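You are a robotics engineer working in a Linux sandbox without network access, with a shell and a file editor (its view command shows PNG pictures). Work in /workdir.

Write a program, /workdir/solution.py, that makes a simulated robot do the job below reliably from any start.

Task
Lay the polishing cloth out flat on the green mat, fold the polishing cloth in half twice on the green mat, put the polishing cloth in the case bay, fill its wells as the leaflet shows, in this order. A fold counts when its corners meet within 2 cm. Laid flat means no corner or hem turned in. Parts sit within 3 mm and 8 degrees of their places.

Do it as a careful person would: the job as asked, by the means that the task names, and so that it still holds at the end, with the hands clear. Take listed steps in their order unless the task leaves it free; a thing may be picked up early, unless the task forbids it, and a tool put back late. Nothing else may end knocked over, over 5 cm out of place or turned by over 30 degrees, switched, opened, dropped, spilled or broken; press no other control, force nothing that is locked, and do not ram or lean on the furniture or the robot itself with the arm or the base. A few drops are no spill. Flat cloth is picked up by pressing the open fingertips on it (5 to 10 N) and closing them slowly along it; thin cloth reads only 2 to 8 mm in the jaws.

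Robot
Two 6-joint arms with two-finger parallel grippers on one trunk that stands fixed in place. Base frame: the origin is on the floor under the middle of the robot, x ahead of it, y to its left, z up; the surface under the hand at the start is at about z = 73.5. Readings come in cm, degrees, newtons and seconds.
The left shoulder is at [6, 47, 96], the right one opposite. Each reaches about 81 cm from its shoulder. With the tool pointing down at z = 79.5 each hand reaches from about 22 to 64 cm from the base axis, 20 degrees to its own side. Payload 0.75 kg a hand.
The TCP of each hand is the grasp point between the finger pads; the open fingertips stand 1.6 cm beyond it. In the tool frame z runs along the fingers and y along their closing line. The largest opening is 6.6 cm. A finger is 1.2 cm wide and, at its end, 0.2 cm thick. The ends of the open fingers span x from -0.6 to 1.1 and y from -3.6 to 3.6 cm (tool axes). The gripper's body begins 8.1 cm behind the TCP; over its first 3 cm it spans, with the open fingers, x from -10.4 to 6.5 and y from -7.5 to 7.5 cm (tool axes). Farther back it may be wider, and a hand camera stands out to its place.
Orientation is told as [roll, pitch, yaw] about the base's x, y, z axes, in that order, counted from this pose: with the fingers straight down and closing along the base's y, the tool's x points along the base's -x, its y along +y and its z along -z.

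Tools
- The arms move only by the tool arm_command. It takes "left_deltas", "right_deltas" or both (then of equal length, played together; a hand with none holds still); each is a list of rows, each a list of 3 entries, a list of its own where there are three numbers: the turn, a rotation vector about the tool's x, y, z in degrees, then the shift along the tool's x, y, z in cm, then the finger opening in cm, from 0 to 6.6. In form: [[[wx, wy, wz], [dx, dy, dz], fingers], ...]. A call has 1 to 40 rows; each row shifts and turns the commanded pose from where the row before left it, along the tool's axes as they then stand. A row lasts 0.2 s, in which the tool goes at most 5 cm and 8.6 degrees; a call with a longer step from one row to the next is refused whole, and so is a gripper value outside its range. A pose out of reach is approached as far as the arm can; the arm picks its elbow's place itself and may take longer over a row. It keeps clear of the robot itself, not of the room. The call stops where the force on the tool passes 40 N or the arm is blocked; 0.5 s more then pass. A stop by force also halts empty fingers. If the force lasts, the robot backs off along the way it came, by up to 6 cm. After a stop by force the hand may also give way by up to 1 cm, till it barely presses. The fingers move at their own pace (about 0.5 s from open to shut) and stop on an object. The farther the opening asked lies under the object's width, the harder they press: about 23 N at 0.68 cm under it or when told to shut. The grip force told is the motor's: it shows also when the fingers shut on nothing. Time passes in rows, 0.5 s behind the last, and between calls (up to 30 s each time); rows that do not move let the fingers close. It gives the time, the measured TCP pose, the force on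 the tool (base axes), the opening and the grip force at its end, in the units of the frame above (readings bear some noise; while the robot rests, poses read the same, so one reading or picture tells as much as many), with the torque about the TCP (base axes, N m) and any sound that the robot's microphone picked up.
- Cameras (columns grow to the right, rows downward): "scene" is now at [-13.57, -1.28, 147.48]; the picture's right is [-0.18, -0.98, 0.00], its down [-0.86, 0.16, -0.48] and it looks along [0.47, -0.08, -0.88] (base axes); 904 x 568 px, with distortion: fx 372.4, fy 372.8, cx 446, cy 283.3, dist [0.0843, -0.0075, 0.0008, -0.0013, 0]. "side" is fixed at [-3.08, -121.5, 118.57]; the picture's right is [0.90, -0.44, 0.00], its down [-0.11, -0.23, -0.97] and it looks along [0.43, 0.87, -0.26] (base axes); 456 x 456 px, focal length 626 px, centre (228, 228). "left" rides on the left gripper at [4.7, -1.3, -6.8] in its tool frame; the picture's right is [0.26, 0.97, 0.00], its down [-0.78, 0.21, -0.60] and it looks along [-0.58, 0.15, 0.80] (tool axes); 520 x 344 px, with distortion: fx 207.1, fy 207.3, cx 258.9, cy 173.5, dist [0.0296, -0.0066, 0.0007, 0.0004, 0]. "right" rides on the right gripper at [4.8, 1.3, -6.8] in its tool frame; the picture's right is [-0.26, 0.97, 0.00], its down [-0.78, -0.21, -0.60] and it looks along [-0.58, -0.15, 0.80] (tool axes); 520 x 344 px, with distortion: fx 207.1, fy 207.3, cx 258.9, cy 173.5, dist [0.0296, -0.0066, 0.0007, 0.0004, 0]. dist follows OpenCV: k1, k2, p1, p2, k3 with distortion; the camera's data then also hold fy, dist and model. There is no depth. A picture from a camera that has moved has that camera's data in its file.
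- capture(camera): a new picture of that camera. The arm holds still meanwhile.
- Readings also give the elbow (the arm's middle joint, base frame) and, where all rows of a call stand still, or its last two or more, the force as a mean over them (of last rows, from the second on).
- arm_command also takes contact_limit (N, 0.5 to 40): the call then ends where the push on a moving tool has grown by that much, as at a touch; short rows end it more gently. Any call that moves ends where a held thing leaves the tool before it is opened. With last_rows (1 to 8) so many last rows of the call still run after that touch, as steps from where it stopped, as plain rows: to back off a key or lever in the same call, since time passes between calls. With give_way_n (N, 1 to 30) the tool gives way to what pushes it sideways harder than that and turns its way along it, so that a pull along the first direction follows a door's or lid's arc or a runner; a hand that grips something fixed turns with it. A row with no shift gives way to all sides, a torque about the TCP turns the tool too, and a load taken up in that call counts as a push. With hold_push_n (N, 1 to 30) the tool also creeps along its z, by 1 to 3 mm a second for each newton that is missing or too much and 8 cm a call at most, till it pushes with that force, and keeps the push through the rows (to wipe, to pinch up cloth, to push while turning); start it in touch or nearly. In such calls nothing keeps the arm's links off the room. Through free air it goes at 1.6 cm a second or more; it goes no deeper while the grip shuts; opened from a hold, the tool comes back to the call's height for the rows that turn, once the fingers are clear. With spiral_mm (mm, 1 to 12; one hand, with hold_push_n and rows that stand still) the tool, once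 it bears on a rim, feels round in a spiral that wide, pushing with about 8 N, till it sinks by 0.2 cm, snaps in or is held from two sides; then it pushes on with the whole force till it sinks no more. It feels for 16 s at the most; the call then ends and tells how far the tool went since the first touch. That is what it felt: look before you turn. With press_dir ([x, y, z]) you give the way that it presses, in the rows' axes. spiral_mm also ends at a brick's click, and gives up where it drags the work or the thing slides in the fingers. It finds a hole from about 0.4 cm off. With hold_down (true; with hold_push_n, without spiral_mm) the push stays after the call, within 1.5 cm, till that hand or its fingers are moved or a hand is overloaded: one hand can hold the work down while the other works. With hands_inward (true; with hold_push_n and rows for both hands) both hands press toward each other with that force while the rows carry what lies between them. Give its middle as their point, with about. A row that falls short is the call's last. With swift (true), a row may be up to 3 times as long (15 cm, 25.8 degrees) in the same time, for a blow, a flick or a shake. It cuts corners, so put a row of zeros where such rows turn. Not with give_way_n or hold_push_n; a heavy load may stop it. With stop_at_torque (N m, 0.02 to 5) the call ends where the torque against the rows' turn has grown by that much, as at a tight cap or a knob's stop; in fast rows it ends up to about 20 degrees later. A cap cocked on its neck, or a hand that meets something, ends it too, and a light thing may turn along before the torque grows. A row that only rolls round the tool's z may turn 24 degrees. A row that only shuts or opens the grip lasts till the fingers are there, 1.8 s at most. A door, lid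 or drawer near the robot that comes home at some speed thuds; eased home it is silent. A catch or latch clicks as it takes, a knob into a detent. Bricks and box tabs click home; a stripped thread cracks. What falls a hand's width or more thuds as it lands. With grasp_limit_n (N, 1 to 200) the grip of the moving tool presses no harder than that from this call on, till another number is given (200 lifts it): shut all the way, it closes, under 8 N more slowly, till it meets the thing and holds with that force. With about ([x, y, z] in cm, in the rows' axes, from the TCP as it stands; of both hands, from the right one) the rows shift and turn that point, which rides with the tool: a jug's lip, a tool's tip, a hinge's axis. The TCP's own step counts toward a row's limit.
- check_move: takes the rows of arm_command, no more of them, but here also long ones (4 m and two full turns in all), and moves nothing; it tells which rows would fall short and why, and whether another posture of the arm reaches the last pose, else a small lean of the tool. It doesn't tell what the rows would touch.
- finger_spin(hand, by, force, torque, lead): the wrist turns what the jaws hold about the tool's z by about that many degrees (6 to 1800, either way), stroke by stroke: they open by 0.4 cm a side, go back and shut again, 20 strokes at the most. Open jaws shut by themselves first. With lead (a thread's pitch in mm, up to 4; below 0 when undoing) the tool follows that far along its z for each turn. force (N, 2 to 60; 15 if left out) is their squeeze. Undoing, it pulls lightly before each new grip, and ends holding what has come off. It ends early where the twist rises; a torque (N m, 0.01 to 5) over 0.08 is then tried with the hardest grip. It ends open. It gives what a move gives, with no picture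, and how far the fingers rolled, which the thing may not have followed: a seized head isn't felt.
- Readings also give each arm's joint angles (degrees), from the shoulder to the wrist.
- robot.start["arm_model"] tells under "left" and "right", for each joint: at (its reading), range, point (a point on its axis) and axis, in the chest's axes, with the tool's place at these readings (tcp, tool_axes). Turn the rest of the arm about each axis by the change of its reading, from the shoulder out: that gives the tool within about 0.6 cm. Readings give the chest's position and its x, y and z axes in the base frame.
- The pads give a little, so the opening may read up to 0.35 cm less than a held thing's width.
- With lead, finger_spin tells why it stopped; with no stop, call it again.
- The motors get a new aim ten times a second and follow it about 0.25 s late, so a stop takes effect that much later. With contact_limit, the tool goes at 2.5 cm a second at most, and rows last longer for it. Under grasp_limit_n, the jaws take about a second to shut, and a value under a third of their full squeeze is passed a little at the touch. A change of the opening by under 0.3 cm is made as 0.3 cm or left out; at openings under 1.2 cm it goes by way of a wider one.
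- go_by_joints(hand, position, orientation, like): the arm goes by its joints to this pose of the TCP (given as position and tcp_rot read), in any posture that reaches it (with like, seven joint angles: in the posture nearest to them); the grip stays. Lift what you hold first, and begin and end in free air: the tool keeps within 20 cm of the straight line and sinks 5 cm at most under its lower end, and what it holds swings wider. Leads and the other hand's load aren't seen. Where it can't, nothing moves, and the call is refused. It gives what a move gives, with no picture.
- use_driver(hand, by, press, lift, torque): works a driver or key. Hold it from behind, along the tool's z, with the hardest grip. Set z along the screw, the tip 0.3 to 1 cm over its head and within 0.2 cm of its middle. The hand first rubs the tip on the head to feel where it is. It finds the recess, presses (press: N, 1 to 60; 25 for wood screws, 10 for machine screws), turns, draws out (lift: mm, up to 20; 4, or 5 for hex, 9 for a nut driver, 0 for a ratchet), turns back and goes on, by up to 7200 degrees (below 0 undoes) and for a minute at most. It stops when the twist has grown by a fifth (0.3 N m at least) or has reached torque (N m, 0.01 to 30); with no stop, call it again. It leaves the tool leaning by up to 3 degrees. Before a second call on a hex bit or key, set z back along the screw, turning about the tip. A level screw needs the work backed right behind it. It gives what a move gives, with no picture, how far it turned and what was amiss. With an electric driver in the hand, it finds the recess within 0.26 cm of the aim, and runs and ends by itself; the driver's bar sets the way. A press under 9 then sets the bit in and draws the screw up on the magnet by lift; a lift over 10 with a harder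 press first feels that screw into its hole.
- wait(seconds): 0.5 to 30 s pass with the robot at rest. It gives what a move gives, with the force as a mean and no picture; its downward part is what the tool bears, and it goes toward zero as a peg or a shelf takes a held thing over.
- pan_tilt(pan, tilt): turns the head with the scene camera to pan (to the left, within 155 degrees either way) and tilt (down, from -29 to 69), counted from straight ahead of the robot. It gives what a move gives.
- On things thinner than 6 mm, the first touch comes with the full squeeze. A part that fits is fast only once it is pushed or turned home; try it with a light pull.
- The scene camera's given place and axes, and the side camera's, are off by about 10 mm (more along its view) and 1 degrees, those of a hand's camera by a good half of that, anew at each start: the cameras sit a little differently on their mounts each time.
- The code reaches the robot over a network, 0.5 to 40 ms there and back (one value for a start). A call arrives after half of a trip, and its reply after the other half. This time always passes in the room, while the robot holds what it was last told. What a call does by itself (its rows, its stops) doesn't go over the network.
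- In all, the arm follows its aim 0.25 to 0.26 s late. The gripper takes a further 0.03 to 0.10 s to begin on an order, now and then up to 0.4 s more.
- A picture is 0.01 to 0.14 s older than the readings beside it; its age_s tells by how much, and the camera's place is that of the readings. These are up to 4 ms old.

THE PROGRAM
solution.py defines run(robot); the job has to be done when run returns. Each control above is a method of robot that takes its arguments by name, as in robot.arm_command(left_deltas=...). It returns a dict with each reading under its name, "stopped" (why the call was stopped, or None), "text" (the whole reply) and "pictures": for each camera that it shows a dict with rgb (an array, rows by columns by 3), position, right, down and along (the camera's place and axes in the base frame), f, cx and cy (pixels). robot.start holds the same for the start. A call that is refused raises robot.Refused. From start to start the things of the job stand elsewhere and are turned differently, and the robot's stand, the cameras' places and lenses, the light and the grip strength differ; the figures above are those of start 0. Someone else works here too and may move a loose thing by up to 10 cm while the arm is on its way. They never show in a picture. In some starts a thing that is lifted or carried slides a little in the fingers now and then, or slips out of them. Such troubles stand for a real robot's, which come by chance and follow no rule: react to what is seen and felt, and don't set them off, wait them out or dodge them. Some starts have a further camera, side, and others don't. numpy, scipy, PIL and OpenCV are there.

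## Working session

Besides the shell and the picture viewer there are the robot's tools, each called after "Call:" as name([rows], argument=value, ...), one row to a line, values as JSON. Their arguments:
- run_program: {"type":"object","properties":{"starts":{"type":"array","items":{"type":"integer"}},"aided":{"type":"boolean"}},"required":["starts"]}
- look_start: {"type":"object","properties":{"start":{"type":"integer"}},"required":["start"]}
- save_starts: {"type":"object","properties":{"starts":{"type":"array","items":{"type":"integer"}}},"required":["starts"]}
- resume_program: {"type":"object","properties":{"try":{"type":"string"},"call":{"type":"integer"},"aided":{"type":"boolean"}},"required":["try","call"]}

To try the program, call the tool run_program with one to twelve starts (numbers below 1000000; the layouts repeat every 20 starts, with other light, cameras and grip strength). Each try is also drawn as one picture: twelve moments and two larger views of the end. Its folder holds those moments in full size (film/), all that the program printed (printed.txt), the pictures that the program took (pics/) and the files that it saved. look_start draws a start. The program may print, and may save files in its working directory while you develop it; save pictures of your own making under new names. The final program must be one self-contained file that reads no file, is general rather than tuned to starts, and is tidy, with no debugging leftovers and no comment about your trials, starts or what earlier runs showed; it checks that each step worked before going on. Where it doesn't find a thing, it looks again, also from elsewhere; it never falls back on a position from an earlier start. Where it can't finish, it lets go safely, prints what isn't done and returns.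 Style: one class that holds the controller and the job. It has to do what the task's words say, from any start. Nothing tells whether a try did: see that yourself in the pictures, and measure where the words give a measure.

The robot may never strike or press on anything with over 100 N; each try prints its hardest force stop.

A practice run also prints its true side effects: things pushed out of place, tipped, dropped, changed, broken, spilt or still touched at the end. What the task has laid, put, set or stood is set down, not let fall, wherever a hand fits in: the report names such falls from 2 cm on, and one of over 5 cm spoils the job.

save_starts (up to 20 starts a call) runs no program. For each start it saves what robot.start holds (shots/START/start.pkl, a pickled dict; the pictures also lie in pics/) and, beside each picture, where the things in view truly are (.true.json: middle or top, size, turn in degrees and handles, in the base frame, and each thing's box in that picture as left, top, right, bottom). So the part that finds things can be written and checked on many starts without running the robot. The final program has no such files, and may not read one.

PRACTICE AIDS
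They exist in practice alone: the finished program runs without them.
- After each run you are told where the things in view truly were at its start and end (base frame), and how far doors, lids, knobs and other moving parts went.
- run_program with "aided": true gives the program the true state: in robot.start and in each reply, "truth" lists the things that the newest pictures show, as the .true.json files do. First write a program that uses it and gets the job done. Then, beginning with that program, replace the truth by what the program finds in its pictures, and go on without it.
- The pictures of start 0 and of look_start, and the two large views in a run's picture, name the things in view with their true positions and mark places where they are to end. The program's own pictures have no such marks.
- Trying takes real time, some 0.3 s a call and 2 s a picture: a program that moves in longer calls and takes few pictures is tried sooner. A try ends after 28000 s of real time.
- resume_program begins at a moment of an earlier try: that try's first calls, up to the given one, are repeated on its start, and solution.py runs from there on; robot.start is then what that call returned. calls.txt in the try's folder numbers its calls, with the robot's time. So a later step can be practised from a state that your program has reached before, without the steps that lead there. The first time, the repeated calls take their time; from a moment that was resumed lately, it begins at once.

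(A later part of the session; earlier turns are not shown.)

View /workdir/tmp/m.png

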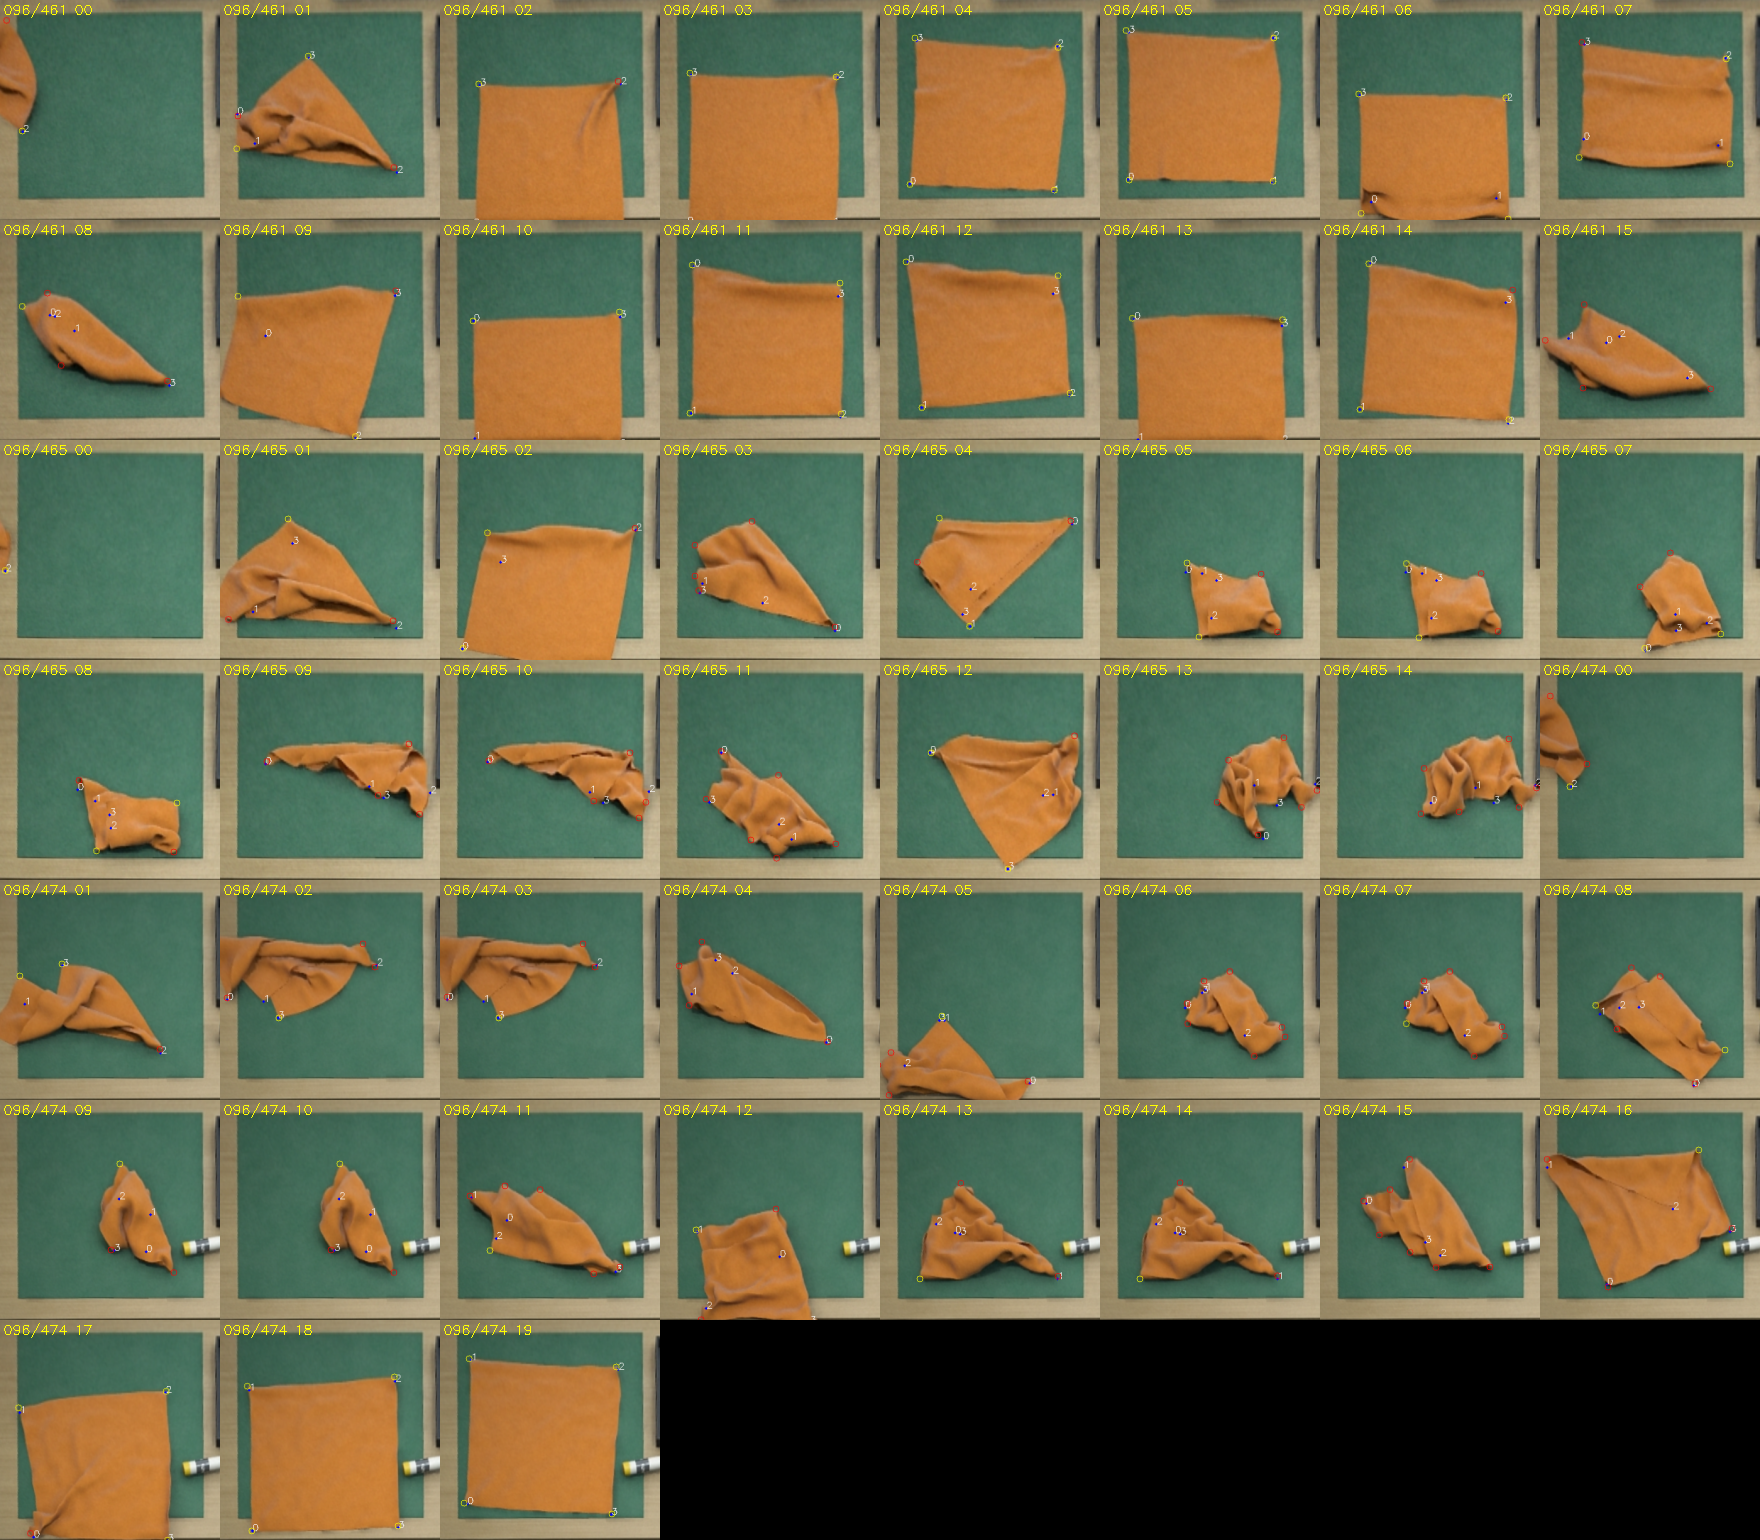

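```bash
cd /workdir && cut -c1-260 runs/096_start461/log.txt | head -90
```

```text
left [ 0.09  0.64 -0.23] [array([-0.16,  0.89,  0.18, -1.15, -0.02,  2.86]), array([-0.06,  0.96,  0.18, -1.06,  0.08,  2.78])]
right [-0.38  0.44 -0.08] [array([ 0.95, -0.04,  0.17, -0.92, -0.22,  2.64]), array([ 1.45, -0.64,  0.99,  1.27,  0.83,  2.98])]
mat [51.56 17.   73.7 ] [0.   0.   0.59] offset [0.56 1.   0.  ] head [-0.17  0.81  1.36 -0.59  0.4  -0.16] {'left': array([1.  , 1.  , 0.92]), 'right': array([1.04, 1.  , 0.95]), 'scene': array([1.04, 1.  , 0.96])}
[17] case 0.92 seen 267 [  5.98 -36.13   2.  ] yaw 0.8 t=26.8
[17] dust blower 0.75 [ -9.55 -31.67  -0.2 ] t=26.8
[17] lens spray 0.75 [ -8.07 -46.76  -0.2 ] t=26.8
[17] dusting brush 0.60 [-18.17 -34.78  -0.2 ] t=26.8
[17] swab tube 0.73 [-16.76 -26.    -0.2 ] t=26.8
[17] grease pot 0.87 [-12.39 -37.78  -0.2 ] t=26.8
[17] green filter 0.87 [-14.89 -43.92  -0.2 ] t=26.8
[17] red filter 0.80 [ -9.54 -24.36  -0.2 ] t=26.8
[19] SNAP 0 see t=28.6 [[11.3, 31.9, 0.4], [3.1, 28.9, -0.1], [-5.3, 17.3, 0.5], [17.7, 25.2, -0.1]] top 78.9 open 0.32
    area 277 sides 17.5 23.0 over 17.7 | [-5.2 17.4] y16 a79 b0.3 r9,9 d0.5 | [16.8 20.5] y152 a126 b0.2 r6,11 d1.7 | [ 7.9 36.9] y-91 a102 b0.6 r7,5 d1.7 | [17.  24.7] y-159 a126 b0.2 r5,6 d2.2
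[19] flat? area 277 hems [23.  15.5 23.4 17.6] angles [ 90. 102.  79.  90.] blunt [4.  0.6 0.3 4. ] over 17.7 t=28.6
[19] hem None t=28.6
R draw 1.1
[19] draw out [-5.16 17.41  0.1 ] t=28.6
[31] miss [array([-0.06,  0.03])] t=40.2
[31] down off [array([ 0.06, -0.03,  0.14])] t=40.2 | l at [-4.5 17.5  0.1] lag [-0.3  0.3 -1. ] yaw 11 lean 1 F [-8.2, 2.5, 15.0] op 4.54 gf 0.1
[34] pinch t=43.4 | l at [-5.1 17.4  1.8] lag [0.6 0.1 0.8] yaw 12 lean 1 F [-1.0, 0.0, -5.8] op 0.21 gf 24.0
[35] dragged t=47.0 | l at [-12.8 -12.8   0.6] lag [-0.2 -0.2 -0.3] yaw 74 lean 0 F [-8.0, 11.9, 2.5] op 0.21 gf 23.8
[40] SNAP 1 see t=54.2 [[-1.8, 18.4, 0.1], [-7.7, 15.0, 0.1], [-13.4, -13.3, 1.2], [9.3, 4.2, 0.1]] top 77.8 open 0.45
    area 380 sides 22.6 28.1 over 0.1 | [9.7 4.3] y175 a95 b0.4 r15,28 d0.5 | [-8.7 18.6] y-48 a92 b0.5 r32,7 d0.7 | [-2.2 18.3] y-124 a117 b0.3 r7,4 d1.9 | [-12.5 -12.7] y50 a42 b1.0 r14,5 d4.0
[40] flat? area 380 hems [18.4 27.8 21.4 27.9] angles [117.  90.  42.  95.] blunt [0.3 4.  1.  0.4] over 0.1 t=54.2
[40] hem (np.float64(2.0), np.float64(-1.0)) t=54.2
[52] miss [array([0.01, 0.16]), array([-0.04, -0.06])] t=66.2
[52] down off [array([-0.01, -0.16,  0.15]), array([0.04, 0.06, 0.04])] t=66.2 | l at [8.2 3.9 0.1] lag [ 0.1  0.4 -1.2] yaw -6 lean 6 F [-18.9, 9.2, 14.7] op 4.66 gf 1.2 | r at [-12.7 -12.    0. ] lag [-0.  -0.2 -1.2] yaw 51 lean 8 F [-13.4, -21.2, 14.4] op 4
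[55] pinch t=69.9 | l at [7.9 4.2 1.3] lag [ 0.3 -0.1  1.3] yaw -6 lean 5 F [15.6, -7.8, -6.0] op 0.14 gf 23.7 | r at [-12.7 -12.3   1.3] lag [0.  0.2 1.3] yaw 51 lean 7 F [7.2, 11.9, -7.0] op 0.19 gf 24.3
[64] hang 27.3 way -1 t=85.3 | l at [-14.7  13.5  33. ] lag [ 0.7  1.9 -0. ] yaw 44 lean 25 F [5.3, -12.9, 3.0] op 0.13 gf 24.2 | r at [-15.2 -14.   32.1] lag [ 1.2 -1.3  0.9] yaw 136 lean 29 F [9.3, 21.7, 3.6] op 0.19 gf 24.3
[66] laid t=92.9 | l at [ 3.2 13.3  0.5] lag [ 0.3  0.7 -0.2] yaw 45 lean 1 F [-7.5, 1.9, 4.0] op 0.13 gf 23.7 | r at [  3.2 -13.5   0.8] lag [ 0.3 -0.6 -0.5] yaw 135 lean 32 F [-2.6, -1.8, 3.8] op 0.19 gf 24.2
R A@96
[70] SNAP 2 see t=103.4 [[-23.9, 15.2, -2.6], [-24.2, -14.3, -0.8], [4.2, -14.1, 1.2], [3.9, 13.9, 0.1]] top 75.7 open 0.9
    area 834 sides 29.9 30.2 over 7.2 | [ 4.2 14.1] y-135 a84 b0.5 r19,32 d0.6 | [-25.2  14.8] y-49 a97 b0.6 r13,31 d1.2 | [  4.7 -13.5] y131 a67 b0.1 r22,4 d1.3 | [-24.7 -15.4] y56 a80 b0.7 r6,29 d1.4
[70] flat? area 834 hems [27.7 29.3 30.2 29.5] angles [84. 97. 80. 67.] blunt [0.5 0.6 0.7 0.1] over 7.2 t=103.4
R pull
[73] strokes [(array([ 2.8, 12.8]), array([ 4.6, 14.2])), (array([  2. , -12.8]), array([  2.7, -14.2]))] t=108.0
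[84] miss [array([0.05, 0.06]), array([-0.27, -0.51])] t=117.6
[85] miss [array([0.04, 0.06]), array([0.25, 0.06])] t=120.0
[92] slid 2.3,17/1.7,15 1.9,17/1.7,12 1.9,18/1.7,7 1.5,15/1.6,3 1.5,3 1.4,5 1.1,12  t=126.2 | l at [ 4.9 14.6  0.3] lag [ 0.5  3.7 -1.2] yaw -20 lean 2 F [-10.4, -5.5, 11.8] op 0.0 gf 17.2 | r at [  2.7 -14.3   0.2] lag [ 3.3 -4.6 -1.7] yaw 111 lean 35 F [-13.
[95] SNAP 3 see t=134.0 [[-23.5, 16.5, -0.3], [-23.7, -12.6, -0.1], [5.4, -13.5, 1.0], [6.0, 15.7, 0.1]] top 75.0 open 0.98
    area 877 sides 29.8 30.6 over 5.9 | [  5.6 -13.2] y130 a90 b0.0 r13,6 d0.1 | [-24.   16.2] y-49 a91 b0.3 r18,32 d0.1 | [-24.  -13.2] y46 a86 b0.4 r32,32 d0.2 | [ 6.3 16. ] y-137 a82 b0.6 r32,32 d1.0
[95] flat? area 877 hems [29.2 30.4 29.4 29.5] angles [82. 91. 86. 90.] blunt [0.6 0.3 0.4 0. ] over 5.9 t=134.0
R pull
[98] strokes [(array([ 4.9, 14.6]), array([11.5, 15.7])), (array([ -4.1, -10.8]), array([  2.1, -12.7]))] t=138.2
[108] miss [array([0.18, 0.08]), array([-0.11, -0.26])] t=146.5
[113] slid 6.9,19/6.4,15 4.8,18/5.9,12 3.1,17/4.2,10 1.6,18/1.4,11 1.0,16/0.3,10  t=152.2 | l at [11.8 16.6  0.2] lag [ 0.2  4.7 -1.3] yaw -17 lean 10 F [-3.5, -8.2, 10.0] op 0.0 gf 19.0 | r at [  2.1 -12.7   0.3] lag [ 2.1 -3.1 -1.6] yaw 110 lean 34 F [-15.8,
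[116] SNAP 4 see t=159.8 [[-15.7, 16.0, 0.1], [-17.3, -12.6, 0.2], [11.7, -13.4, 0.9], [12.8, 14.6, 0.1]] top 75.0 open 0.95
    area 836 sides 29.2 30.3 over -1.4 | [-15.8  15.9] y-49 a90 b0.3 r30,32 d0.1 | [-17.  -12.9] y40 a97 b0.3 r24,31 d0.4 | [ 11.5 -13.6] y139 a98 b0.1 r32,17 d0.4 | [13.3 14.9] y-137 a82 b0.6 r32,32 d1.0
[116] flat? area 836 hems [28.6 29.1 28.8 28.5] angles [82. 90. 97. 98.] blunt [0.6 0.3 0.3 0.1] over -1.4 t=159.8
R pull
[119] strokes [(array([11.9, 13.7]), array([13.5, 15.7])), (array([  0.7, -13. ]), array([  2.6, -12.6]))] t=164.1
[130] miss [array([-0.28,  0.17]), array([-0.45, -0.33])] t=173.7
[131] miss [array([-0.31,  0.18]), array([-0.11,  0.1 ])] t=176.1
[137] slid 2.6,17/1.8,13 2.4,17/1.1,11 2.3,16/0.9,11 2.3,14/0.9,12 0.2,10/0.9,10 0.2,8  t=181.6 | l at [13.5 15.7  0.4] lag [-0.2  5.3 -1.6] yaw -16 lean 18 F [9.1, -11.6, 8.7] op 0.0 gf 16.3 | r at [  2.8 -12.8   0.2] lag [ 1.8 -2.5 -1.6] yaw 108 lean 35 F [-
[140] SNAP 5 see t=189.1 [[-14.8, 16.3, 0.1], [-15.6, -12.3, 0.2], [13.3, -12.6, 1.0], [14.5, 16.2, 0.1]] top 74.7 open 0.98
    area 852 sides 29.6 30.7 over -2.1 | [-14.9  16.1] y-44 a90 b0.3 r32,32 d0.1 | [ 13.3 -12.7] y139 a96 b0.1 r32,22 d0.3 | [-15.2 -12.5] y42 a96 b0.3 r27,30 d0.3 | [14.8 16.6] y-135 a82 b0.6 r32,32 d0.9
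[140] flat? area 852 hems [29.3 29.7 28.6 28.5] angles [82. 90. 96. 96.] blunt [0.6 0.3 0.3 0.1] over -2.1 t=189.1
[140] hem (np.float64(0.6), np.float64(1.0)) t=189.1
[154] miss [array([0.1 , 0.07]), array([ 0.1 , -0.12])] t=202.7
[154] down off [array([-0.1 , -0.07,  0.08]), array([-0.1 ,  0.12, -0.04])] t=202.7 | l at [-14.3  15.2   0.1] lag [ 0.1  0.5 -0.8] yaw -46 lean 1 F [-7.7, 3.0, 14.1] op 4.51 gf 0.1 | r at [-14.7 -11.6  -0. ] lag [-0.1 -0.1 -1.2] yaw 43 lean 5 F [-11.4, -20.7,
[157] pinch t=206.5 | l at [-14.1  15.    2.5] lag [-0.1  0.3  0.1] yaw -45 lean 0 F [6.1, -3.2, -6.1] op 0.19 gf 23.8 | r at [-14.9 -11.8   1.2] lag [0.3 0.1 1.4] yaw 42 lean 5 F [8.6, 14.4, -5.6] op 0.11 gf 23.9
[166] hang 26.9 way 1 t=216.8 | l at [ 0.7 13.3 32.4] lag [0.3 2.1 0.6] yaw -47 lean 24 F [7.9, -8.2, 1.9] op 0.18 gf 24.0 | r at [ -0.1 -14.   31.8] lag [ 1.1 -1.4  1.2] yaw 46 lean 50 F [11.4, 17.4, 2.8] op 0.11 gf 24.2
[169] laid t=225.7 | l at [-22.5  13.4   1.6] lag [ 0.   0.5 -0.4] yaw -45 lean 0 F [-5.7, 1.9, 3.0] op 0.18 gf 24.1 | r at [-22.8 -13.7   1.5] lag [ 0.3 -0.1 -0.3] yaw 45 lean 1 F [-6.2, -11.8, 3.1] op 0.11 gf 24.0
R B@230
[173] SNAP 6 see t=233.4 [[-19.3, 11.7, 5.1], [-18.6, -13.2, 2.1], [1.0, -15.2, 0.8], [1.9, 13.9, 0.1]] top 78.8 open 0.83
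    area 725 sides 26.1 29.6 over 5.2 | [-22.6 -15.5] y42 a83 b0.3 r26,7 d0.2 | [  1.4 -15.1] y133 a95 b0.1 r30,27 d0.3 | [-21.6  13.7] y-45 a94 b0.4 r5,25 d0.7 | [ 2.2 14.2] y-133 a85 b0.6 r27,32 d0.7
[173] flat? area 725 hems [29.4 23.8 29.3 24.1] angles [85. 94. 83. 95.] blunt [0.6 0.4 0.3 0.1] over 5.2 t=233.4
R pull
[176] strokes [(array([ 0.9, 12.9]), array([11.5, 13.3])), (array([ -8.4, -13.5]), array([  2.1, -15.1]))] t=237.8
[185] miss [array([-0.09,  0.02]), array([-0.05, -0.01])] t=245.8
[191] slid 10.5,16/10.6,15 8.0,16/9.6,12 5.8,14/7.2,10 3.6,13/4.4,8 1.3,10/1.4,10 0.4,12/0.7,10  t=252.7 | l at [11.4 13.4  0.3] lag [ 0.8  3.  -1. ] yaw -18 lean 10 F [-21.1, 1.4, 12.5] op 0.0 gf 18.5 | r at [  2.2 -15.2   0.4] lag [ 1.9 -2.8 -1.5] yaw 48 lea
[194] SNAP 7 see t=259.5 [[-6.8, 13.2, 0.4], [-8.1, -13.6, 2.1], [9.3, -15.1, 1.1], [12.1, 13.1, 0.1]] top 75.8 open 0.76
    area 661 sides 24.2 30.5 over -2.0 | [-11.6 -15.9] y44 a94 b0.2 r22,31 d0.2 | [-10.4  14.1] y-54 a90 b0.5 r24,11 d0.5 | [  9.2 -15.2] y138 a103 b0.1 r32,5 d0.9 | [12.5 13.6] y-137 a79 b0.6 r27,32 d1.2
[194] flat? area 661 hems [29.  22.8 30.1 20.9] angles [ 79.  90.  94. 103.] blunt [0.6 0.5 0.2 0.1] over -2.0 t=259.5
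[194] hem (np.float64(8.0), np.float64(1.0)) t=259.5
R draw 1.1
[194] draw out [12.45 13.61  0.1 ] t=259.5
[206] miss [array([-0.19, -0.02])] t=271.9
[206] down off [array([0.19, 0.02, 0.24])] t=271.9 | l at [11.5 12.6  0.2] lag [-0.1  0.7 -1.6] yaw 44 lean 9 F [-17.3, 5.9, 15.8] op 4.66 gf 2.8
  [207] STOP stopped in row 2 (left hand): the force on the tool passed its limit at 40 N (the readings are from after the stop); the commanded pose is now the measured one
[214] pinch t=279.1 | l at [10.8 13.1  1.3] lag [ 0.5 -0.6  1.3] yaw 44 lean 8 F [-0.4, 0.4, -4.1] op 0.14 gf 24.1
[216] dragged t=291.2 | l at [-12.7 -12.5   0.2] lag [-0.3 -0.5  0.1] yaw -115 lean 1 F [-8.2, 12.7, 2.6] op 0.08 gf 23.9
[221] SNAP 8 see t=300.6 [[2.0, 12.0, 1.2], [-1.2, 7.1, 0.1], [1.7, 11.0, 2.8], [-12.0, -11.8, 1.1]] top 78.2 open 0.28
    area 247 sides 11.7 31.4 over -1.4 | [ 3.7 17.5] y-112 a88 b0.4 r9,8 d0.5 | [ 6.3 12.4] y-170 a134 b0.1 r7,7 d2.1 | [-8.1  9.7] y-21 a129 b0.1 r4,11 d2.2 | [-11.1 -11.5] y73 a35 b1.8 r9,14 d5.8
[221] flat? area 247 hems [29.6  5.7 32.  11.1] angles [134.  88.  90.  35.] blunt [0.1 0.4 4.  1.8] over -1.4 t=300.6
[221] hem (np.float64(4.5), np.float64(-1.0)) t=300.6
[233] miss [array([-0.16,  0.08]), array([0.13, 0.17])] t=312.5
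[233] down off [array([ 0.16, -0.08,  0.06]), array([-0.13, -0.17,  0.05])] t=312.5 | l at [ 4.3 11.9  0.1] lag [-0.3  0.1 -1.4] yaw 4 lean 1 F [-8.0, 2.5, 12.8] op 4.61 gf 0.1 | r at [-11.9 -10.8   0.1] lag [-0.4  0.5 -0.6] yaw 69 lean 12 F [-8.5, -13.8, 14.8
[236] pinch t=316.2 | l at [ 3.9 12.4  1.8] lag [ 0.3 -0.4  0.8] yaw 5 lean 1 F [15.1, -5.7, -4.7] op 0.14 gf 24.0 | r at [-12.2 -11.4   0.1] lag [0.4 0.7 2.5] yaw 69 lean 10 F [2.0, 3.9, -4.8] op 0.18 gf 24.2
[252] hang 34.0 way -1 t=333.1 | l at [-14.7  17.1  33. ] lag [ 0.7  1.6 -0. ] yaw 43 lean 26 F [5.2, -12.9, 4.1] op 0.16 gf 24.1 | r at [-15.2 -17.1  31.8] lag [ 1.2 -1.6  1.2] yaw 137 lean 24 F [8.1, 22.3, 4.5] op 0.18 gf 24.2
```

```bash
cd /workdir && cut -c1-240 runs/096_start474/log.txt | head -150
```

```text
left [-0.45 -0.03  0.44] [array([ 1.58,  0.84,  0.14, -2.93, -1.75,  1.43]), array([ 1.73,  0.75,  0.1 , -2.74, -1.71,  1.1 ])]
right [ 0.02 -0.2  -0.08] [array([ 0.96, -2.14,  0.1 ,  3.78,  0.59, -0.64]), array([ 0.8 , -2.2 ,  0.05,  4.24,  0.87, -0.98])]
mat [48.26 16.4  73.7 ] [0.  0.  0.3] offset [2.26 0.4  0.  ] head [ 2.81  0.47  0.25 -0.11  1.39 -0.03] {'left': array([0.99, 1.  , 0.99]), 'right': array([0.96, 1.  , 1.05]), 'scene': array([0.98, 1.  , 1.01])}
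[17] case 0.99 seen 273 [  5.74 -36.1    2.  ] yaw 0.5 t=25.9
[17] dust blower 0.75 [-16.12 -29.29  -0.2 ] t=25.9
[17] lens spray 0.82 [ -8.58 -31.78  -0.2 ] t=25.9
[17] dusting brush 0.72 [-10.5  -40.24  -0.2 ] t=25.9
[17] swab tube 0.83 [-10.61 -22.62  -0.2 ] t=25.9
[17] grease pot 0.95 [-16.1  -36.79  -0.2 ] t=25.9
[17] green filter 0.93 [ -8.84 -48.24  -0.2 ] t=25.9
[17] red filter 0.81 [-16.3  -44.73  -0.2 ] t=25.9
[19] SNAP 0 see t=27.6 [[9.3, 31.3, 0.6], [1.7, 27.9, -0.1], [-4.3, 15.7, 0.1], [14.2, 23.8, -0.1]] top 78.9 open 0.26
    area 231 sides 15.5 23.5 over 17.4 | [-4.3 15.9] y2 a82 b0.3 r6,6 d0.7 | [ 5.1 36.2] y-87 a101 b0.2 r5,6 d1.1 | [ 0.2 12.5] y86 a120 b0.4 r17,6 d1.5 | [13.7 19.8] y157 a129 b0.1 r5,8 d2.0
[19] flat? area 231 hems [23.5 13.6 22.3 15.8] angles [ 90. 101.  82.  90.] blunt [4.  0.2 0.3 4. ] over 17.4 t=27.6
[19] hem None t=27.6
R draw 1.1
[19] draw out [-4.33 15.92  0.1 ] t=27.6
[31] miss [array([0.11, 0.04])] t=39.0
[31] down off [array([-0.11, -0.04,  0.17])] t=39.0 | l at [-4.  15.7  0.2] lag [-0.1  0.6 -1.1] yaw 3 lean 0 F [-6.7, 2.8, 17.6] op 4.56 gf 0.2
  [32] STOP stopped in row 2 (left hand): the force on the tool passed its limit at 40 N (the readings are from after the stop); the commanded pose is now the measured one
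[37] pinch t=44.2 | l at [-4.3 15.5  2. ] lag [0.4 0.2 0.6] yaw 3 lean 1 F [5.0, -3.2, -6.0] op 0.17 gf 17.3
[38] dragged t=47.5 | l at [-12.6 -11.4   0.2] lag [-0.4 -1.   0.1] yaw 72 lean 1 F [-6.4, 11.9, 3.6] op 0.17 gf 18.0
[43] SNAP 1 see t=55.2 [[-9.2, 24.5, -0.1], [-3.8, 17.0, 0.1], [-13.5, -10.0, 0.2], [3.8, 9.4, 0.4]] top 77.4 open 0.39
    area 320 sides 16.3 34.2 over 5.6 | [-9.3 24.3] y-75 a86 b0.2 r6,14 d0.1 | [ 1.8 18. ] y-163 a89 b0.4 r14,8 d0.3 | [4.2 9.6] y-142 a94 b0.3 r6,8 d0.4 | [-12.8  -9.9] y48 a28 b2.0 r21,6 d6.7
[43] flat? area 320 hems [34.2 14.1 34.3 16.2] angles [90. 86. 28. 90.] blunt [4.  0.2 2.  4. ] over 5.6 t=55.2
[43] hem (np.float64(4.5), np.float64(-1.0)) t=55.2
[56] miss [array([-0.03,  0.12]), array([ 0.07, -0.15])] t=67.7
[56] down off [array([ 0.03, -0.12,  0.11]), array([-0.07,  0.15,  0.06])] t=67.7 | l at [-0.5 17.1  0.1] lag [-0.2 -0.  -1.2] yaw 14 lean 0 F [-5.5, 2.5, 17.1] op 4.45 gf 0.1 | r at [-12.7  -9.3   0.1] lag [-0.3  0.5 -0.8] yaw 49 lean 8 F 
[59] pinch t=71.3 | l at [-0.9 17.   2. ] lag [0.4 0.2 0.6] yaw 14 lean 1 F [5.4, -3.1, -4.7] op 0.11 gf 16.9 | r at [-12.8 -10.1   0.7] lag [0.2 0.6 1.9] yaw 49 lean 6 F [6.9, 18.6, -5.5] op 0.21 gf 20.8
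[79] hang 37.1 way -1 t=92.8 | l at [-14.5  21.   33.1] lag [ 0.5  1.8 -0.1] yaw 43 lean 25 F [4.1, -14.3, 1.6] op 0.08 gf 16.4 | r at [-15.3 -16.4  32. ] lag [ 1.3 -1.6  1. ] yaw 136 lean 24 F [6.2, 24.5, 4.3] op 0.23 gf 21.0
[81] laid t=100.9 | l at [ 6.7 23.9  0.6] lag [ 0.3  1.4 -0.3] yaw 44 lean 0 F [-10.1, -1.5, 3.3] op 0.06 gf 16.5 | r at [  6.  -11.6   0.4] lag [ 1.  -1.  -0.1] yaw 136 lean 34 F [-8.7, -8.4, 7.8] op 0.21 gf 21.1
R A@104
[85] SNAP 2 see t=110.9 [[-2.9, 20.5, 0.4], [-3.3, 13.2, 0.2], [4.0, -9.3, 0.1], [-6.5, 10.3, 0.1]] top 77.1 open 0.35
    area 331 sides 15.7 34.1 over 6.5 | [-6.5 10.2] y-27 a98 b0.2 r10,4 d0.9 | [ 8.2 -6.5] y153 a106 b0.3 r4,6 d1.5 | [ 9.6 25.4] y-124 a66 b0.6 r14,32 d1.6 | [-2.5 20.4] y-9 a55 b0.4 r4,14 d1.9
[85] flat? area 331 hems [32.  14.8 34.1 16. ] angles [ 66.  90.  90. 106.] blunt [0.6 4.  4.  0.3] over 6.5 t=110.9
[85] hem None t=110.9
R draw 1.1
[85] draw out [ 9.6  25.42  0.1 ] t=110.9
[89] SNAP 3 see t=118.6 [[-2.9, 20.5, 0.4], [-3.3, 13.2, 0.2], [4.0, -9.3, 0.1], [-6.5, 10.3, 0.1]] top 77.1 open 0.35
    area 331 sides 15.7 34.1 over 6.5 | [-6.5 10.2] y-27 a99 b0.2 r10,4 d0.9 | [ 8.2 -6.6] y152 a106 b0.3 r4,6 d1.5 | [ 9.6 25.4] y-125 a65 b0.6 r14,32 d1.7 | [-2.5 20.4] y-8 a56 b0.4 r4,14 d1.9
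[89] flat? area 331 hems [32.1 14.8 34.1 16. ] angles [ 65.  90.  90. 106.] blunt [0.6 4.  4.  0.3] over 6.5 t=118.6
[89] hem None t=118.6
R draw 1.1
[89] draw out [-2.5 20.4  0.1] t=118.6
[99] miss [array([0.22, 0.01])] t=128.7
[99] down off [array([-0.22, -0.01,  0.37])] t=128.7 | l at [-2.9 20.2  0.2] lag [ 0.2 -0.1 -0.8] yaw -9 lean 1 F [-12.7, 5.3, 13.0] op 4.54 gf 0.0
[102] pinch t=131.6 | l at [-2.7 19.9  2.1] lag [0.1 0.3 0.3] yaw -10 lean 0 F [8.4, -4.0, -5.1] op 0.19 gf 20.8
[104] dragged t=140.1 | l at [-12.5 -11.6   0.4] lag [-0.5 -0.8 -0.1] yaw 65 lean 1 F [-5.4, 11.1, 4.5] op 0.19 gf 21.2
[109] SNAP 4 see t=147.6 [[-11.4, -11.2, 0.2], [-1.8, 15.6, 2.1], [2.3, 7.4, 0.1], [5.0, 10.8, 1.7]] top 79.1 open 0.3
    area 280 sides 12.3 32.5 over -0.6 | [-11.4 -11.4] y47 a73 b0.5 r5,15 d1.5 | [ 3.8 18. ] y-121 a107 b0.1 r7,4 d1.5 | [-4.1 16.1] y-43 a127 b0.2 r9,7 d1.7 | [ 8.6 13.5] y-164 a70 b0.8 r4,4 d2.7
[109] flat? area 280 hems [30.7 12.6 32.5 12.3] angles [70. 90. 90. 90.] blunt [0.8 4.  4.  4. ] over -0.6 t=147.6
[109] hem (np.float64(7.8), np.float64(1.0)) t=147.6
[122] miss [array([-0.06, -0.01]), array([ 0.16, -0.03])] t=160.0
[122] down off [array([0.06, 0.01, 0.14]), array([-0.16,  0.03,  0.13])] t=160.0 | l at [-4.3 14.6  0.1] lag [-0.1 -0.2 -1.1] yaw -40 lean 1 F [-9.4, 5.9, 17.2] op 4.58 gf 0.1 | r at [-10.9 -10.6   0.1] lag [ 0.2 -0.1 -0.6] yaw 50 lean 8 F 
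[125] pinch t=163.3 | l at [-4.6 14.3  2.3] lag [0.2 0.3 0.3] yaw -41 lean 1 F [8.4, -5.0, -5.3] op 0.4 gf 8.4 | r at [-11.  -11.5   0.6] lag [0.2 0.8 2. ] yaw 50 lean 6 F [-3.5, -5.1, -3.7] op 0.19 gf 21.2
[138] hang 29.7 way 1 t=176.6 | l at [ 2.2 17.2 32.6] lag [0.3 1.9 0.4] yaw -47 lean 25 F [9.5, -8.8, 2.9] op 0.4 gf 8.5 | r at [  1.4 -12.7  31.1] lag [ 1.1 -1.6  1.9] yaw 47 lean 47 F [9.3, 18.8, 3.4] op 0.19 gf 21.0
[141] laid t=184.0 | l at [-20.9  17.4   1.7] lag [-0.6  0.5 -0.5] yaw -46 lean 1 F [2.1, -3.8, 3.7] op 0.4 gf 7.9 | r at [-21.5 -12.3   1.4] lag [ 0.  -0.3 -0.2] yaw 45 lean 1 F [1.3, 4.4, 3.3] op 0.19 gf 20.7
R B@187
[145] SNAP 5 see t=190.8 [[-19.6, -7.9, 0.3], [-7.0, 9.1, 0.6], [-16.1, 16.9, 0.6], [-7.1, 10.1, 0.4]] top 77.8 open 0.31
    area 248 sides 15.8 29.5 over 5.1 | [-6.2  9.5] y179 a86 b0.6 r12,20 d0.8 | [-23.6  -5.4] y30 a120 b0.3 r5,10 d1.6 | [-22.  20.] y-33 a84 b0.6 r5,4 d1.7 | [-13.5  19.7] y-157 a123 b0.3 r4,4 d2.3
[145] flat? area 248 hems [29.5 16.3 25.5 15.4] angles [ 90.  84. 120.  90.] blunt [4.  0.6 0.3 4. ] over 5.1 t=190.8
[145] hem (np.float64(8.6), np.float64(-1.0)) t=190.8
R draw 3.2
[145] draw out [-22.    20.03   0.1 ] t=190.8
[157] miss [array([-0.09,  0.12])] t=201.3
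[157] down off [array([ 0.09, -0.12,  0.49])] t=201.3 | l at [-19.2  17.4   0.3] lag [-0.5  0.5 -0.7] yaw -29 lean 1 F [-1.1, -2.7, 13.7] op 4.6 gf 0.0
[160] pinch t=204.7 | l at [-19.5  17.9   2.4] lag [ 0.2 -0.4  0. ] yaw -28 lean 1 F [-0.3, 0.7, -5.3] op 0.69 gf 8.6
[162] dragged t=214.2 | l at [-11.3 -10.7   0.8] lag [-1.7 -1.7 -0.5] yaw 66 lean 1 F [-5.8, 17.2, 12.8] op 0.71 gf 8.3
[167] SNAP 6 see t=221.1 [[-4.5, 5.0, 0.2], [-0.9, 0.9, 2.5], [-10.1, -6.9, 0.1], [-1.6, 1.6, 2.8]] top 77.7 open 0.2
    area 175 sides 13.0 19.4 over -4.2 | [-7.7  4.5] y-51 a108 b0.3 r12,5 d1.2 | [ 2.7 -4. ] y172 a116 b0.1 r8,8 d1.3 | [-14.2  -8.8] y-8 a114 b0.3 r6,6 d1.4 | [-10.3 -14.9] y78 a99 b0.6 r4,7 d2.0
[167] flat? area 175 hems [15.2 10.7 17.   8.1] angles [116. 133. 114. 115.] blunt [0.1 0.3 0.3 0.4] over -4.2 t=221.1
[167] hem (np.float64(8.3), np.float64(-1.0)) t=221.1
R A-fail-in@221
[169] SNAP 7 see t=222.2 [[-4.5, 5.0, 0.2], [-0.9, 0.9, 2.5], [-10.1, -6.9, 0.1], [-1.6, 1.6, 2.8]] top 77.7 open 0.2
    area 175 sides 13.1 19.4 over -4.2 | [-7.7  4.6] y-51 a103 b0.4 r12,5 d1.2 | [ 2.7 -4. ] y172 a116 b0.1 r8,8 d1.3 | [-14.2  -8.8] y-8 a115 b0.3 r5,6 d1.6 | [-10.2 -14.8] y78 a101 b0.5 r4,7 d2.0
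[169] flat? area 175 hems [15.1 10.7 17.   8.1] angles [116. 133. 115. 118.] blunt [0.1 0.3 0.3 0.3] over -4.2 t=222.2
[169] hem (np.float64(12.5), np.float64(-1.0)) t=222.2
R draw 3.2
[169] draw out [-7.7   4.63  0.1 ] t=222.2
[181] miss [array([-0.22,  0.3 ])] t=233.9
[181] down off [array([ 0.22, -0.3 ,  0.33])] t=233.9 | l at [-6.   0.5  0.3] lag [-0.3  0.4 -1.5] yaw -51 lean 1 F [-4.3, 3.5, 20.1] op 4.6 gf 0.1
[184] pinch t=237.6 | l at [-6.6  1.   1.9] lag [ 0.3 -0.2  0.7] yaw -51 lean 1 F [5.5, -6.0, -5.1] op 0.29 gf 4.2
[186] dragged t=246.9 | l at [-12.3 -11.3   0.3] lag [-0.7 -1.1 -0. ] yaw 65 lean 1 F [-5.4, 12.7, 6.3] op 0.27 gf 4.8
[191] SNAP 8 see t=254.0 [[-20.0, -8.7, 1.3], [-5.8, 9.9, 3.0], [-4.5, 6.1, 0.1], [-4.4, 2.2, 3.0]] top 77.2 open 0.31
    area 276 sides 13.7 25.6 over 0.6 | [-4.1 10.8] y-92 a87 b0.2 r18,6 d0.0 | [-13.  -14.9] y100 a88 b0.6 r6,8 d1.1 | [3.4 3.7] y-179 a96 b0.5 r11,4 d1.2 | [-19.7  -9. ] y4 a101 b0.6 r8,26 d1.3
[191] flat? area 276 hems [24.8 10.3 25.2  9. ] angles [ 96.  87. 101.  88.] blunt [0.5 0.2 0.6 0.6] over 0.6 t=254.0
[191] hem (np.float64(4.7), np.float64(-1.0)) t=254.0
[204] miss [array([-0.01, -0.01]), array([ 0.01, -0.04])] t=265.8
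[204] down off [array([ 0.01,  0.01, -0.06]), array([-0.01,  0.04, -0.04])] t=265.8 | l at [ 1.   2.9 -0.1] lag [ 0.3  0.2 -0.8] yaw 5 lean 0 F [-14.2, 8.9, 13.4] op 4.54 gf 0.1 | r at [-14.  -13.3  -0. ] lag [-0.2  0.3 -0.9] yaw 92 lean 0 
[207] pinch t=269.5 | l at [0.9 2.9 1.7] lag [ 0.1 -0.   0.9] yaw 5 lean 1 F [10.0, -7.4, -4.9] op 0.82 gf 20.2 | r at [-14.4 -14.2   0.4] lag [0.5 0.9 2.2] yaw 93 lean 3 F [0.1, 0.9, -5.6] op 0.25 gf 20.4
  [213] STOP stopped in row 1 (left hand): the held thing left the tool; the commanded pose is now the measured one
[213] hang 26.1 way -1 t=278.0 | l at [-14.2  15.6  33.1] lag [0. 0. 0.] yaw 45 lean 25 F [0.6, 1.9, -1.2] op 0.0 gf 0.0 | r at [-14.2 -10.7  31.3] lag [0. 0. 0.] yaw 135 lean 31 F [-1.3, -3.0, -2.1] op 0.25 gf 20.4
R A-fail@278
[217] dragged t=289.8 | r at [-12.6 -12.1   0.6] lag [-0.4 -0.3 -0.3] yaw 40 lean 0 F [-7.7, -19.7, 3.0] op 0.25 gf 21.0
[222] SNAP 9 see t=302.3 [[-9.3, -7.2, 0.3], [-1.9, -8.0, 0.1], [1.2, -1.8, 0.1], [-9.0, -0.8, 0.1]] top 80.7 open 0.19
    area 177 sides 11.9 23.2 over -5.3 | [ 8.2 -1.9] y-160 a80 b0.3 r6,5 d0.9 | [-9.  -0.1] y-26 a111 b0.2 r4,6 d1.7 | [-13.4 -12.7] y36 a53 b0.6 r10,5 d2.4
[222] flat? area 177 hems [ 8.4 23.2 10.7 24.1] angles [90. 90. 53. 80.] blunt [4.  4.  0.6 0.3] over -5.3 t=302.3
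[222] hem (np.float64(4.6), np.float64(-1.0)) t=302.3
R A-fail-in@302
[224] SNAP 10 see t=303.4 [[-9.3, -7.2, 0.3], [-1.9, -8.0, 0.1], [1.2, -1.8, 0.1], [-9.0, -0.8, 0.1]] top 80.7 open 0.19
    area 177 sides 11.9 23.2 over -5.3 | [ 8.2 -1.9] y-160 a80 b0.3 r6,5 d0.9 | [-9.  -0.1] y-26 a111 b0.2 r4,6 d1.7 | [-13.4 -12.7] y36 a53 b0.6 r10,5 d2.4
[224] flat? area 177 hems [ 8.4 23.2 10.7 24.1] angles [90. 90. 53. 80.] blunt [4.  4.  0.6 0.3] over -5.3 t=303.4
[224] hem (np.float64(8.5), np.float64(-1.0)) t=303.4
R draw 3.2
[224] draw out [-8.99 -0.13  0.1 ] t=303.4
[235] miss [array([-0.14,  0.24])] t=313.9
[235] down off [array([ 0.14, -0.24,  0.3 ])] t=313.9 | l at [-6.9 -1.9  0.3] lag [ 0.1  0.5 -1.1] yaw -17 lean 0 F [-10.2, 9.4, 16.6] op 4.54 gf 0.0
[238] pinch t=317.2 | l at [-7.2 -1.8  1.8] lag [0.1 0.1 0.8] yaw -17 lean 1 F [5.7, -6.1, -5.8] op 0.55 gf 13.0
[240] dragged t=326.8 | l at [-11.9 -11.7   0.6] lag [-1.1 -0.7 -0.3] yaw 66 lean 1 F [-4.4, 13.0, 6.2] op 0.19 gf 21.4
[245] SNAP 11 see t=333.9 [[-3.0, 8.6, 0.1], [1.4, 15.6, 0.5], [-6.7, 10.7, 0.2], [-13.3, -13.0, 0.1]] top 79.3 open 0.32
    area 282 sides 14.1 32.1 over -2.5 | [-9.1 11.9] y-57 a93 b0.4 r26,5 d0.7 | [3. 2.] y178 a117 b0.1 r4,14 d1.7 | [-13.7  -8.7] y-11 a140 b0.1 r6,4 d2.8 | [3.8 8.9] y178 a124 b0.1 r1,6 d3.0
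[245] flat? area 282 hems [32.3 10.1 32.2 11.6] angles [43. 90. 30. 90.] blunt [2.1 4.  2.8 4. ] over -2.5 t=333.9
[245] hem (np.float64(7.6), np.float64(1.0)) t=333.9
[258] miss [array([0.08, 0.  ]), array([-0.07, -0.14])] t=346.3
[258] down off [array([-0.08, -0.  ,  0.21]), array([0.07, 0.14, 0.11])] t=346.3 | l at [-7.7  8.8  0.2] lag [-0.1  0.3 -0.8] yaw -56 lean 0 F [-8.2, 5.6, 15.3] op 4.6 gf 0.2 | r at [-12.6 -10.7   0.1] lag [-0.1 -1.  -1.8] yaw 95 lean 7 F [
[261] pinch t=350.4 | l at [-8.2  8.5  1.9] lag [0.5 0.4 0.7] yaw -56 lean 1 F [1.4, -2.8, -6.2] op 0.32 gf 21.1 | r at [-12.6 -11.    1.2] lag [-0.   0.1  1.4] yaw 95 lean 5 F [0.3, 0.8, -5.9] op 0.29 gf 21.2
[265] hang 17.3 way 1 t=358.1 | l at [ 2.1 11.1 32.3] lag [0.4 1.9 0.7] yaw -47 lean 24 F [7.9, -9.0, 2.6] op 0.32 gf 21.5 | r at [ 1.2 -6.5 31.6] lag [ 1.3 -1.7  1.4] yaw 46 lean 62 F [9.2, 18.4, -0.4] op 0.29 gf 20.6
[268] laid t=366.1 | l at [-20.9  11.1   1.6] lag [-0.6  0.4 -0.4] yaw -45 lean 1 F [2.3, -0.4, 3.3] op 0.32 gf 21.8 | r at [-21.2  -6.4   1.6] lag [-0.3 -0.3 -0.4] yaw 45 lean 6 F [-4.2, -13.4, 3.4] op 0.29 gf 21.4
R B-in@369
[273] SNAP 12 see t=374.2 [[-10.3, -1.9, 0.1], [-5.4, 14.5, 0.6], [-20.6, 12.7, 0.4], [-23.4, -7.9, -1.5]] top 78.7 open 0.45
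    area 393 sides 23.2 23.3 over 5.4 | [-4.9 14.7] y-117 a91 b0.3 r6,5 d0.8 | [-0.8 -1.2] y159 a113 b0.3 r9,4 d1.6 | [-23.8 -10. ] y66 a48 b0.7 r1,10 d4.0 | [-22.9  13.7] y-59 a55 b1.1 r18,1 d4.7
[273] flat? area 393 hems [23.6 18.  23.8 23.3] angles [91. 55. 48. 90.] blunt [0.3 1.1 0.7 4. ] over 5.4 t=374.2
[273] hem None t=374.2
R draw 3.2
[273] draw out [-4.93 14.73  0.1 ] t=374.2
[285] miss [array([-0.04, -0.04])] t=392.4
[285] down off [array([0.04, 0.04, 0.14])] t=392.4 | l at [-6.8 11.8  0.1] lag [-0.3  0.6 -0.9] yaw 61 lean 0 F [-1.7, 0.4, 13.5] op 4.64 gf 0.8
[288] pinch t=395.8 | l at [-7.2 12.   2. ] lag [ 0.3 -0.2  0.6] yaw 61 lean 1 F [1.2, 0.4, -6.7] op 0.27 gf 9.6
[290] dragged t=407.9 | l at [-12.5 -11.9   0.6] lag [-0.5 -0.5 -0.3] yaw -115 lean 1 F [-4.8, 11.0, 4.2] op 0.25 gf 9.2
[295] SNAP 13 see t=417.0 [[-5.5, 6.9, 1.8], [-14.7, -13.4, 1.0], [-3.8, 10.7, 2.5], [-5.8, 5.9, 0.1]] top 78.8 open 0.3
    area 265 sides 18.5 26.9 over -3.7 | [-14.7  13.9] y-47 a85 b0.5 r11,11 d0.6 | [-14.2 -13.5] y56 a47 b0.6 r5,8 d2.8 | [4.3 5.9] y-170 a99 b0.6 r4,1 d2.8
[295] flat? area 265 hems [26.9 18.1 27.5 18.7] angles [90. 85. 47. 90.] blunt [4.  0.5 0.6 4. ] over -3.7 t=417.0
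[295] hem (np.float64(6.7), np.float64(-1.0)) t=417.0
R A-fail@421
[300] SNAP 14 see t=425.6 [[-5.5, 6.9, 1.8], [-14.7, -13.4, 1.0], [-3.8, 10.7, 2.5], [-5.8, 5.9, 0.1]] top 78.8 open 0.3
    area 265 sides 18.5 26.9 over -3.7 | [-14.7  14. ] y-47 a85 b0.5 r11,11 d0.6 | [-14.1 -13.5] y56 a49 b0.6 r5,7 d2.7 | [4.5 5.9] y-170 a92 b0.7 r4,1 d3.0
[300] flat? area 265 hems [26.9 18.  27.4 18.7] angles [90. 85. 49. 90.] blunt [4.  0.5 0.6 4. ] over -3.7 t=425.6
[300] hem (np.float64(9.3), np.float64(1.0)) t=425.6
R draw 1.1
[300] draw out [-14.7   13.96   0.1 ] t=425.6
[313] miss [array([0.02, 0.04])] t=437.0
[313] down off [array([-0.02, -0.04,  0.09])] t=437.0 | l at [-14.3  12.4   0.1] lag [-0.2  0.2 -0.6] yaw -45 lean 0 F [-5.4, 5.4, 13.1] op 4.54 gf 0.0
[316] pinch t=440.5 | l at [-14.4  12.1   2.4] lag [0.1 0.2 0.2] yaw -45 lean 0 F [3.1, -2.6, -6.0] op 0.21 gf 20.9
[318] dragged t=449.6 | l at [-12.7 -12.    0.3] lag [-0.3 -0.4  0. ] yaw 65 lean 1 F [-5.6, 10.4, 2.8] op 0.21 gf 21.7
[323] SNAP 15 see t=457.1 [[0.3, 12.7, 0.1], [7.4, 5.2, 0.1], [-10.0, -2.0, 0.1], [-7.4, 1.0, 0.2]] top 78.0 open 0.31
    area 274 sides 15.9 26.8 over -5.1 | [-6.  10.1] y-33 a110 b0.2 r4,5 d1.7 | [-12.4  -1.2] y-18 a124 b0.1 r8,4 d2.2 | [3.  7.9] y171 a131 b0.1 r7,4 d2.5 | [-9.5  3.9] y-35 a139 b0.1 r4,6 d2.9
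[323] flat? area 274 hems [12.3 26.4 12.7 26.8] angles [73. 90. 34. 51.] blunt [1.3 4.  1.9 2. ] over -5.1 t=457.1
[323] hem (np.float64(6.6), np.float64(-1.0)) t=457.1
[336] miss [array([-0.09,  0.03]), array([0.09, 0.07])] t=469.5
[336] down off [array([ 0.09, -0.03,  0.  ]), array([-0.09, -0.07,  0.06])] t=469.5 | l at [7.1 3.3 0. ] lag [-0.5  0.1 -1.5] yaw 17 lean 1 F [-8.9, 5.7, 16.7] op 4.68 gf 2.4 | r at [-12.5 -11.1   0.1] lag [-0.4 -0.6 -1.6] yaw 59 lean 6 F [
```

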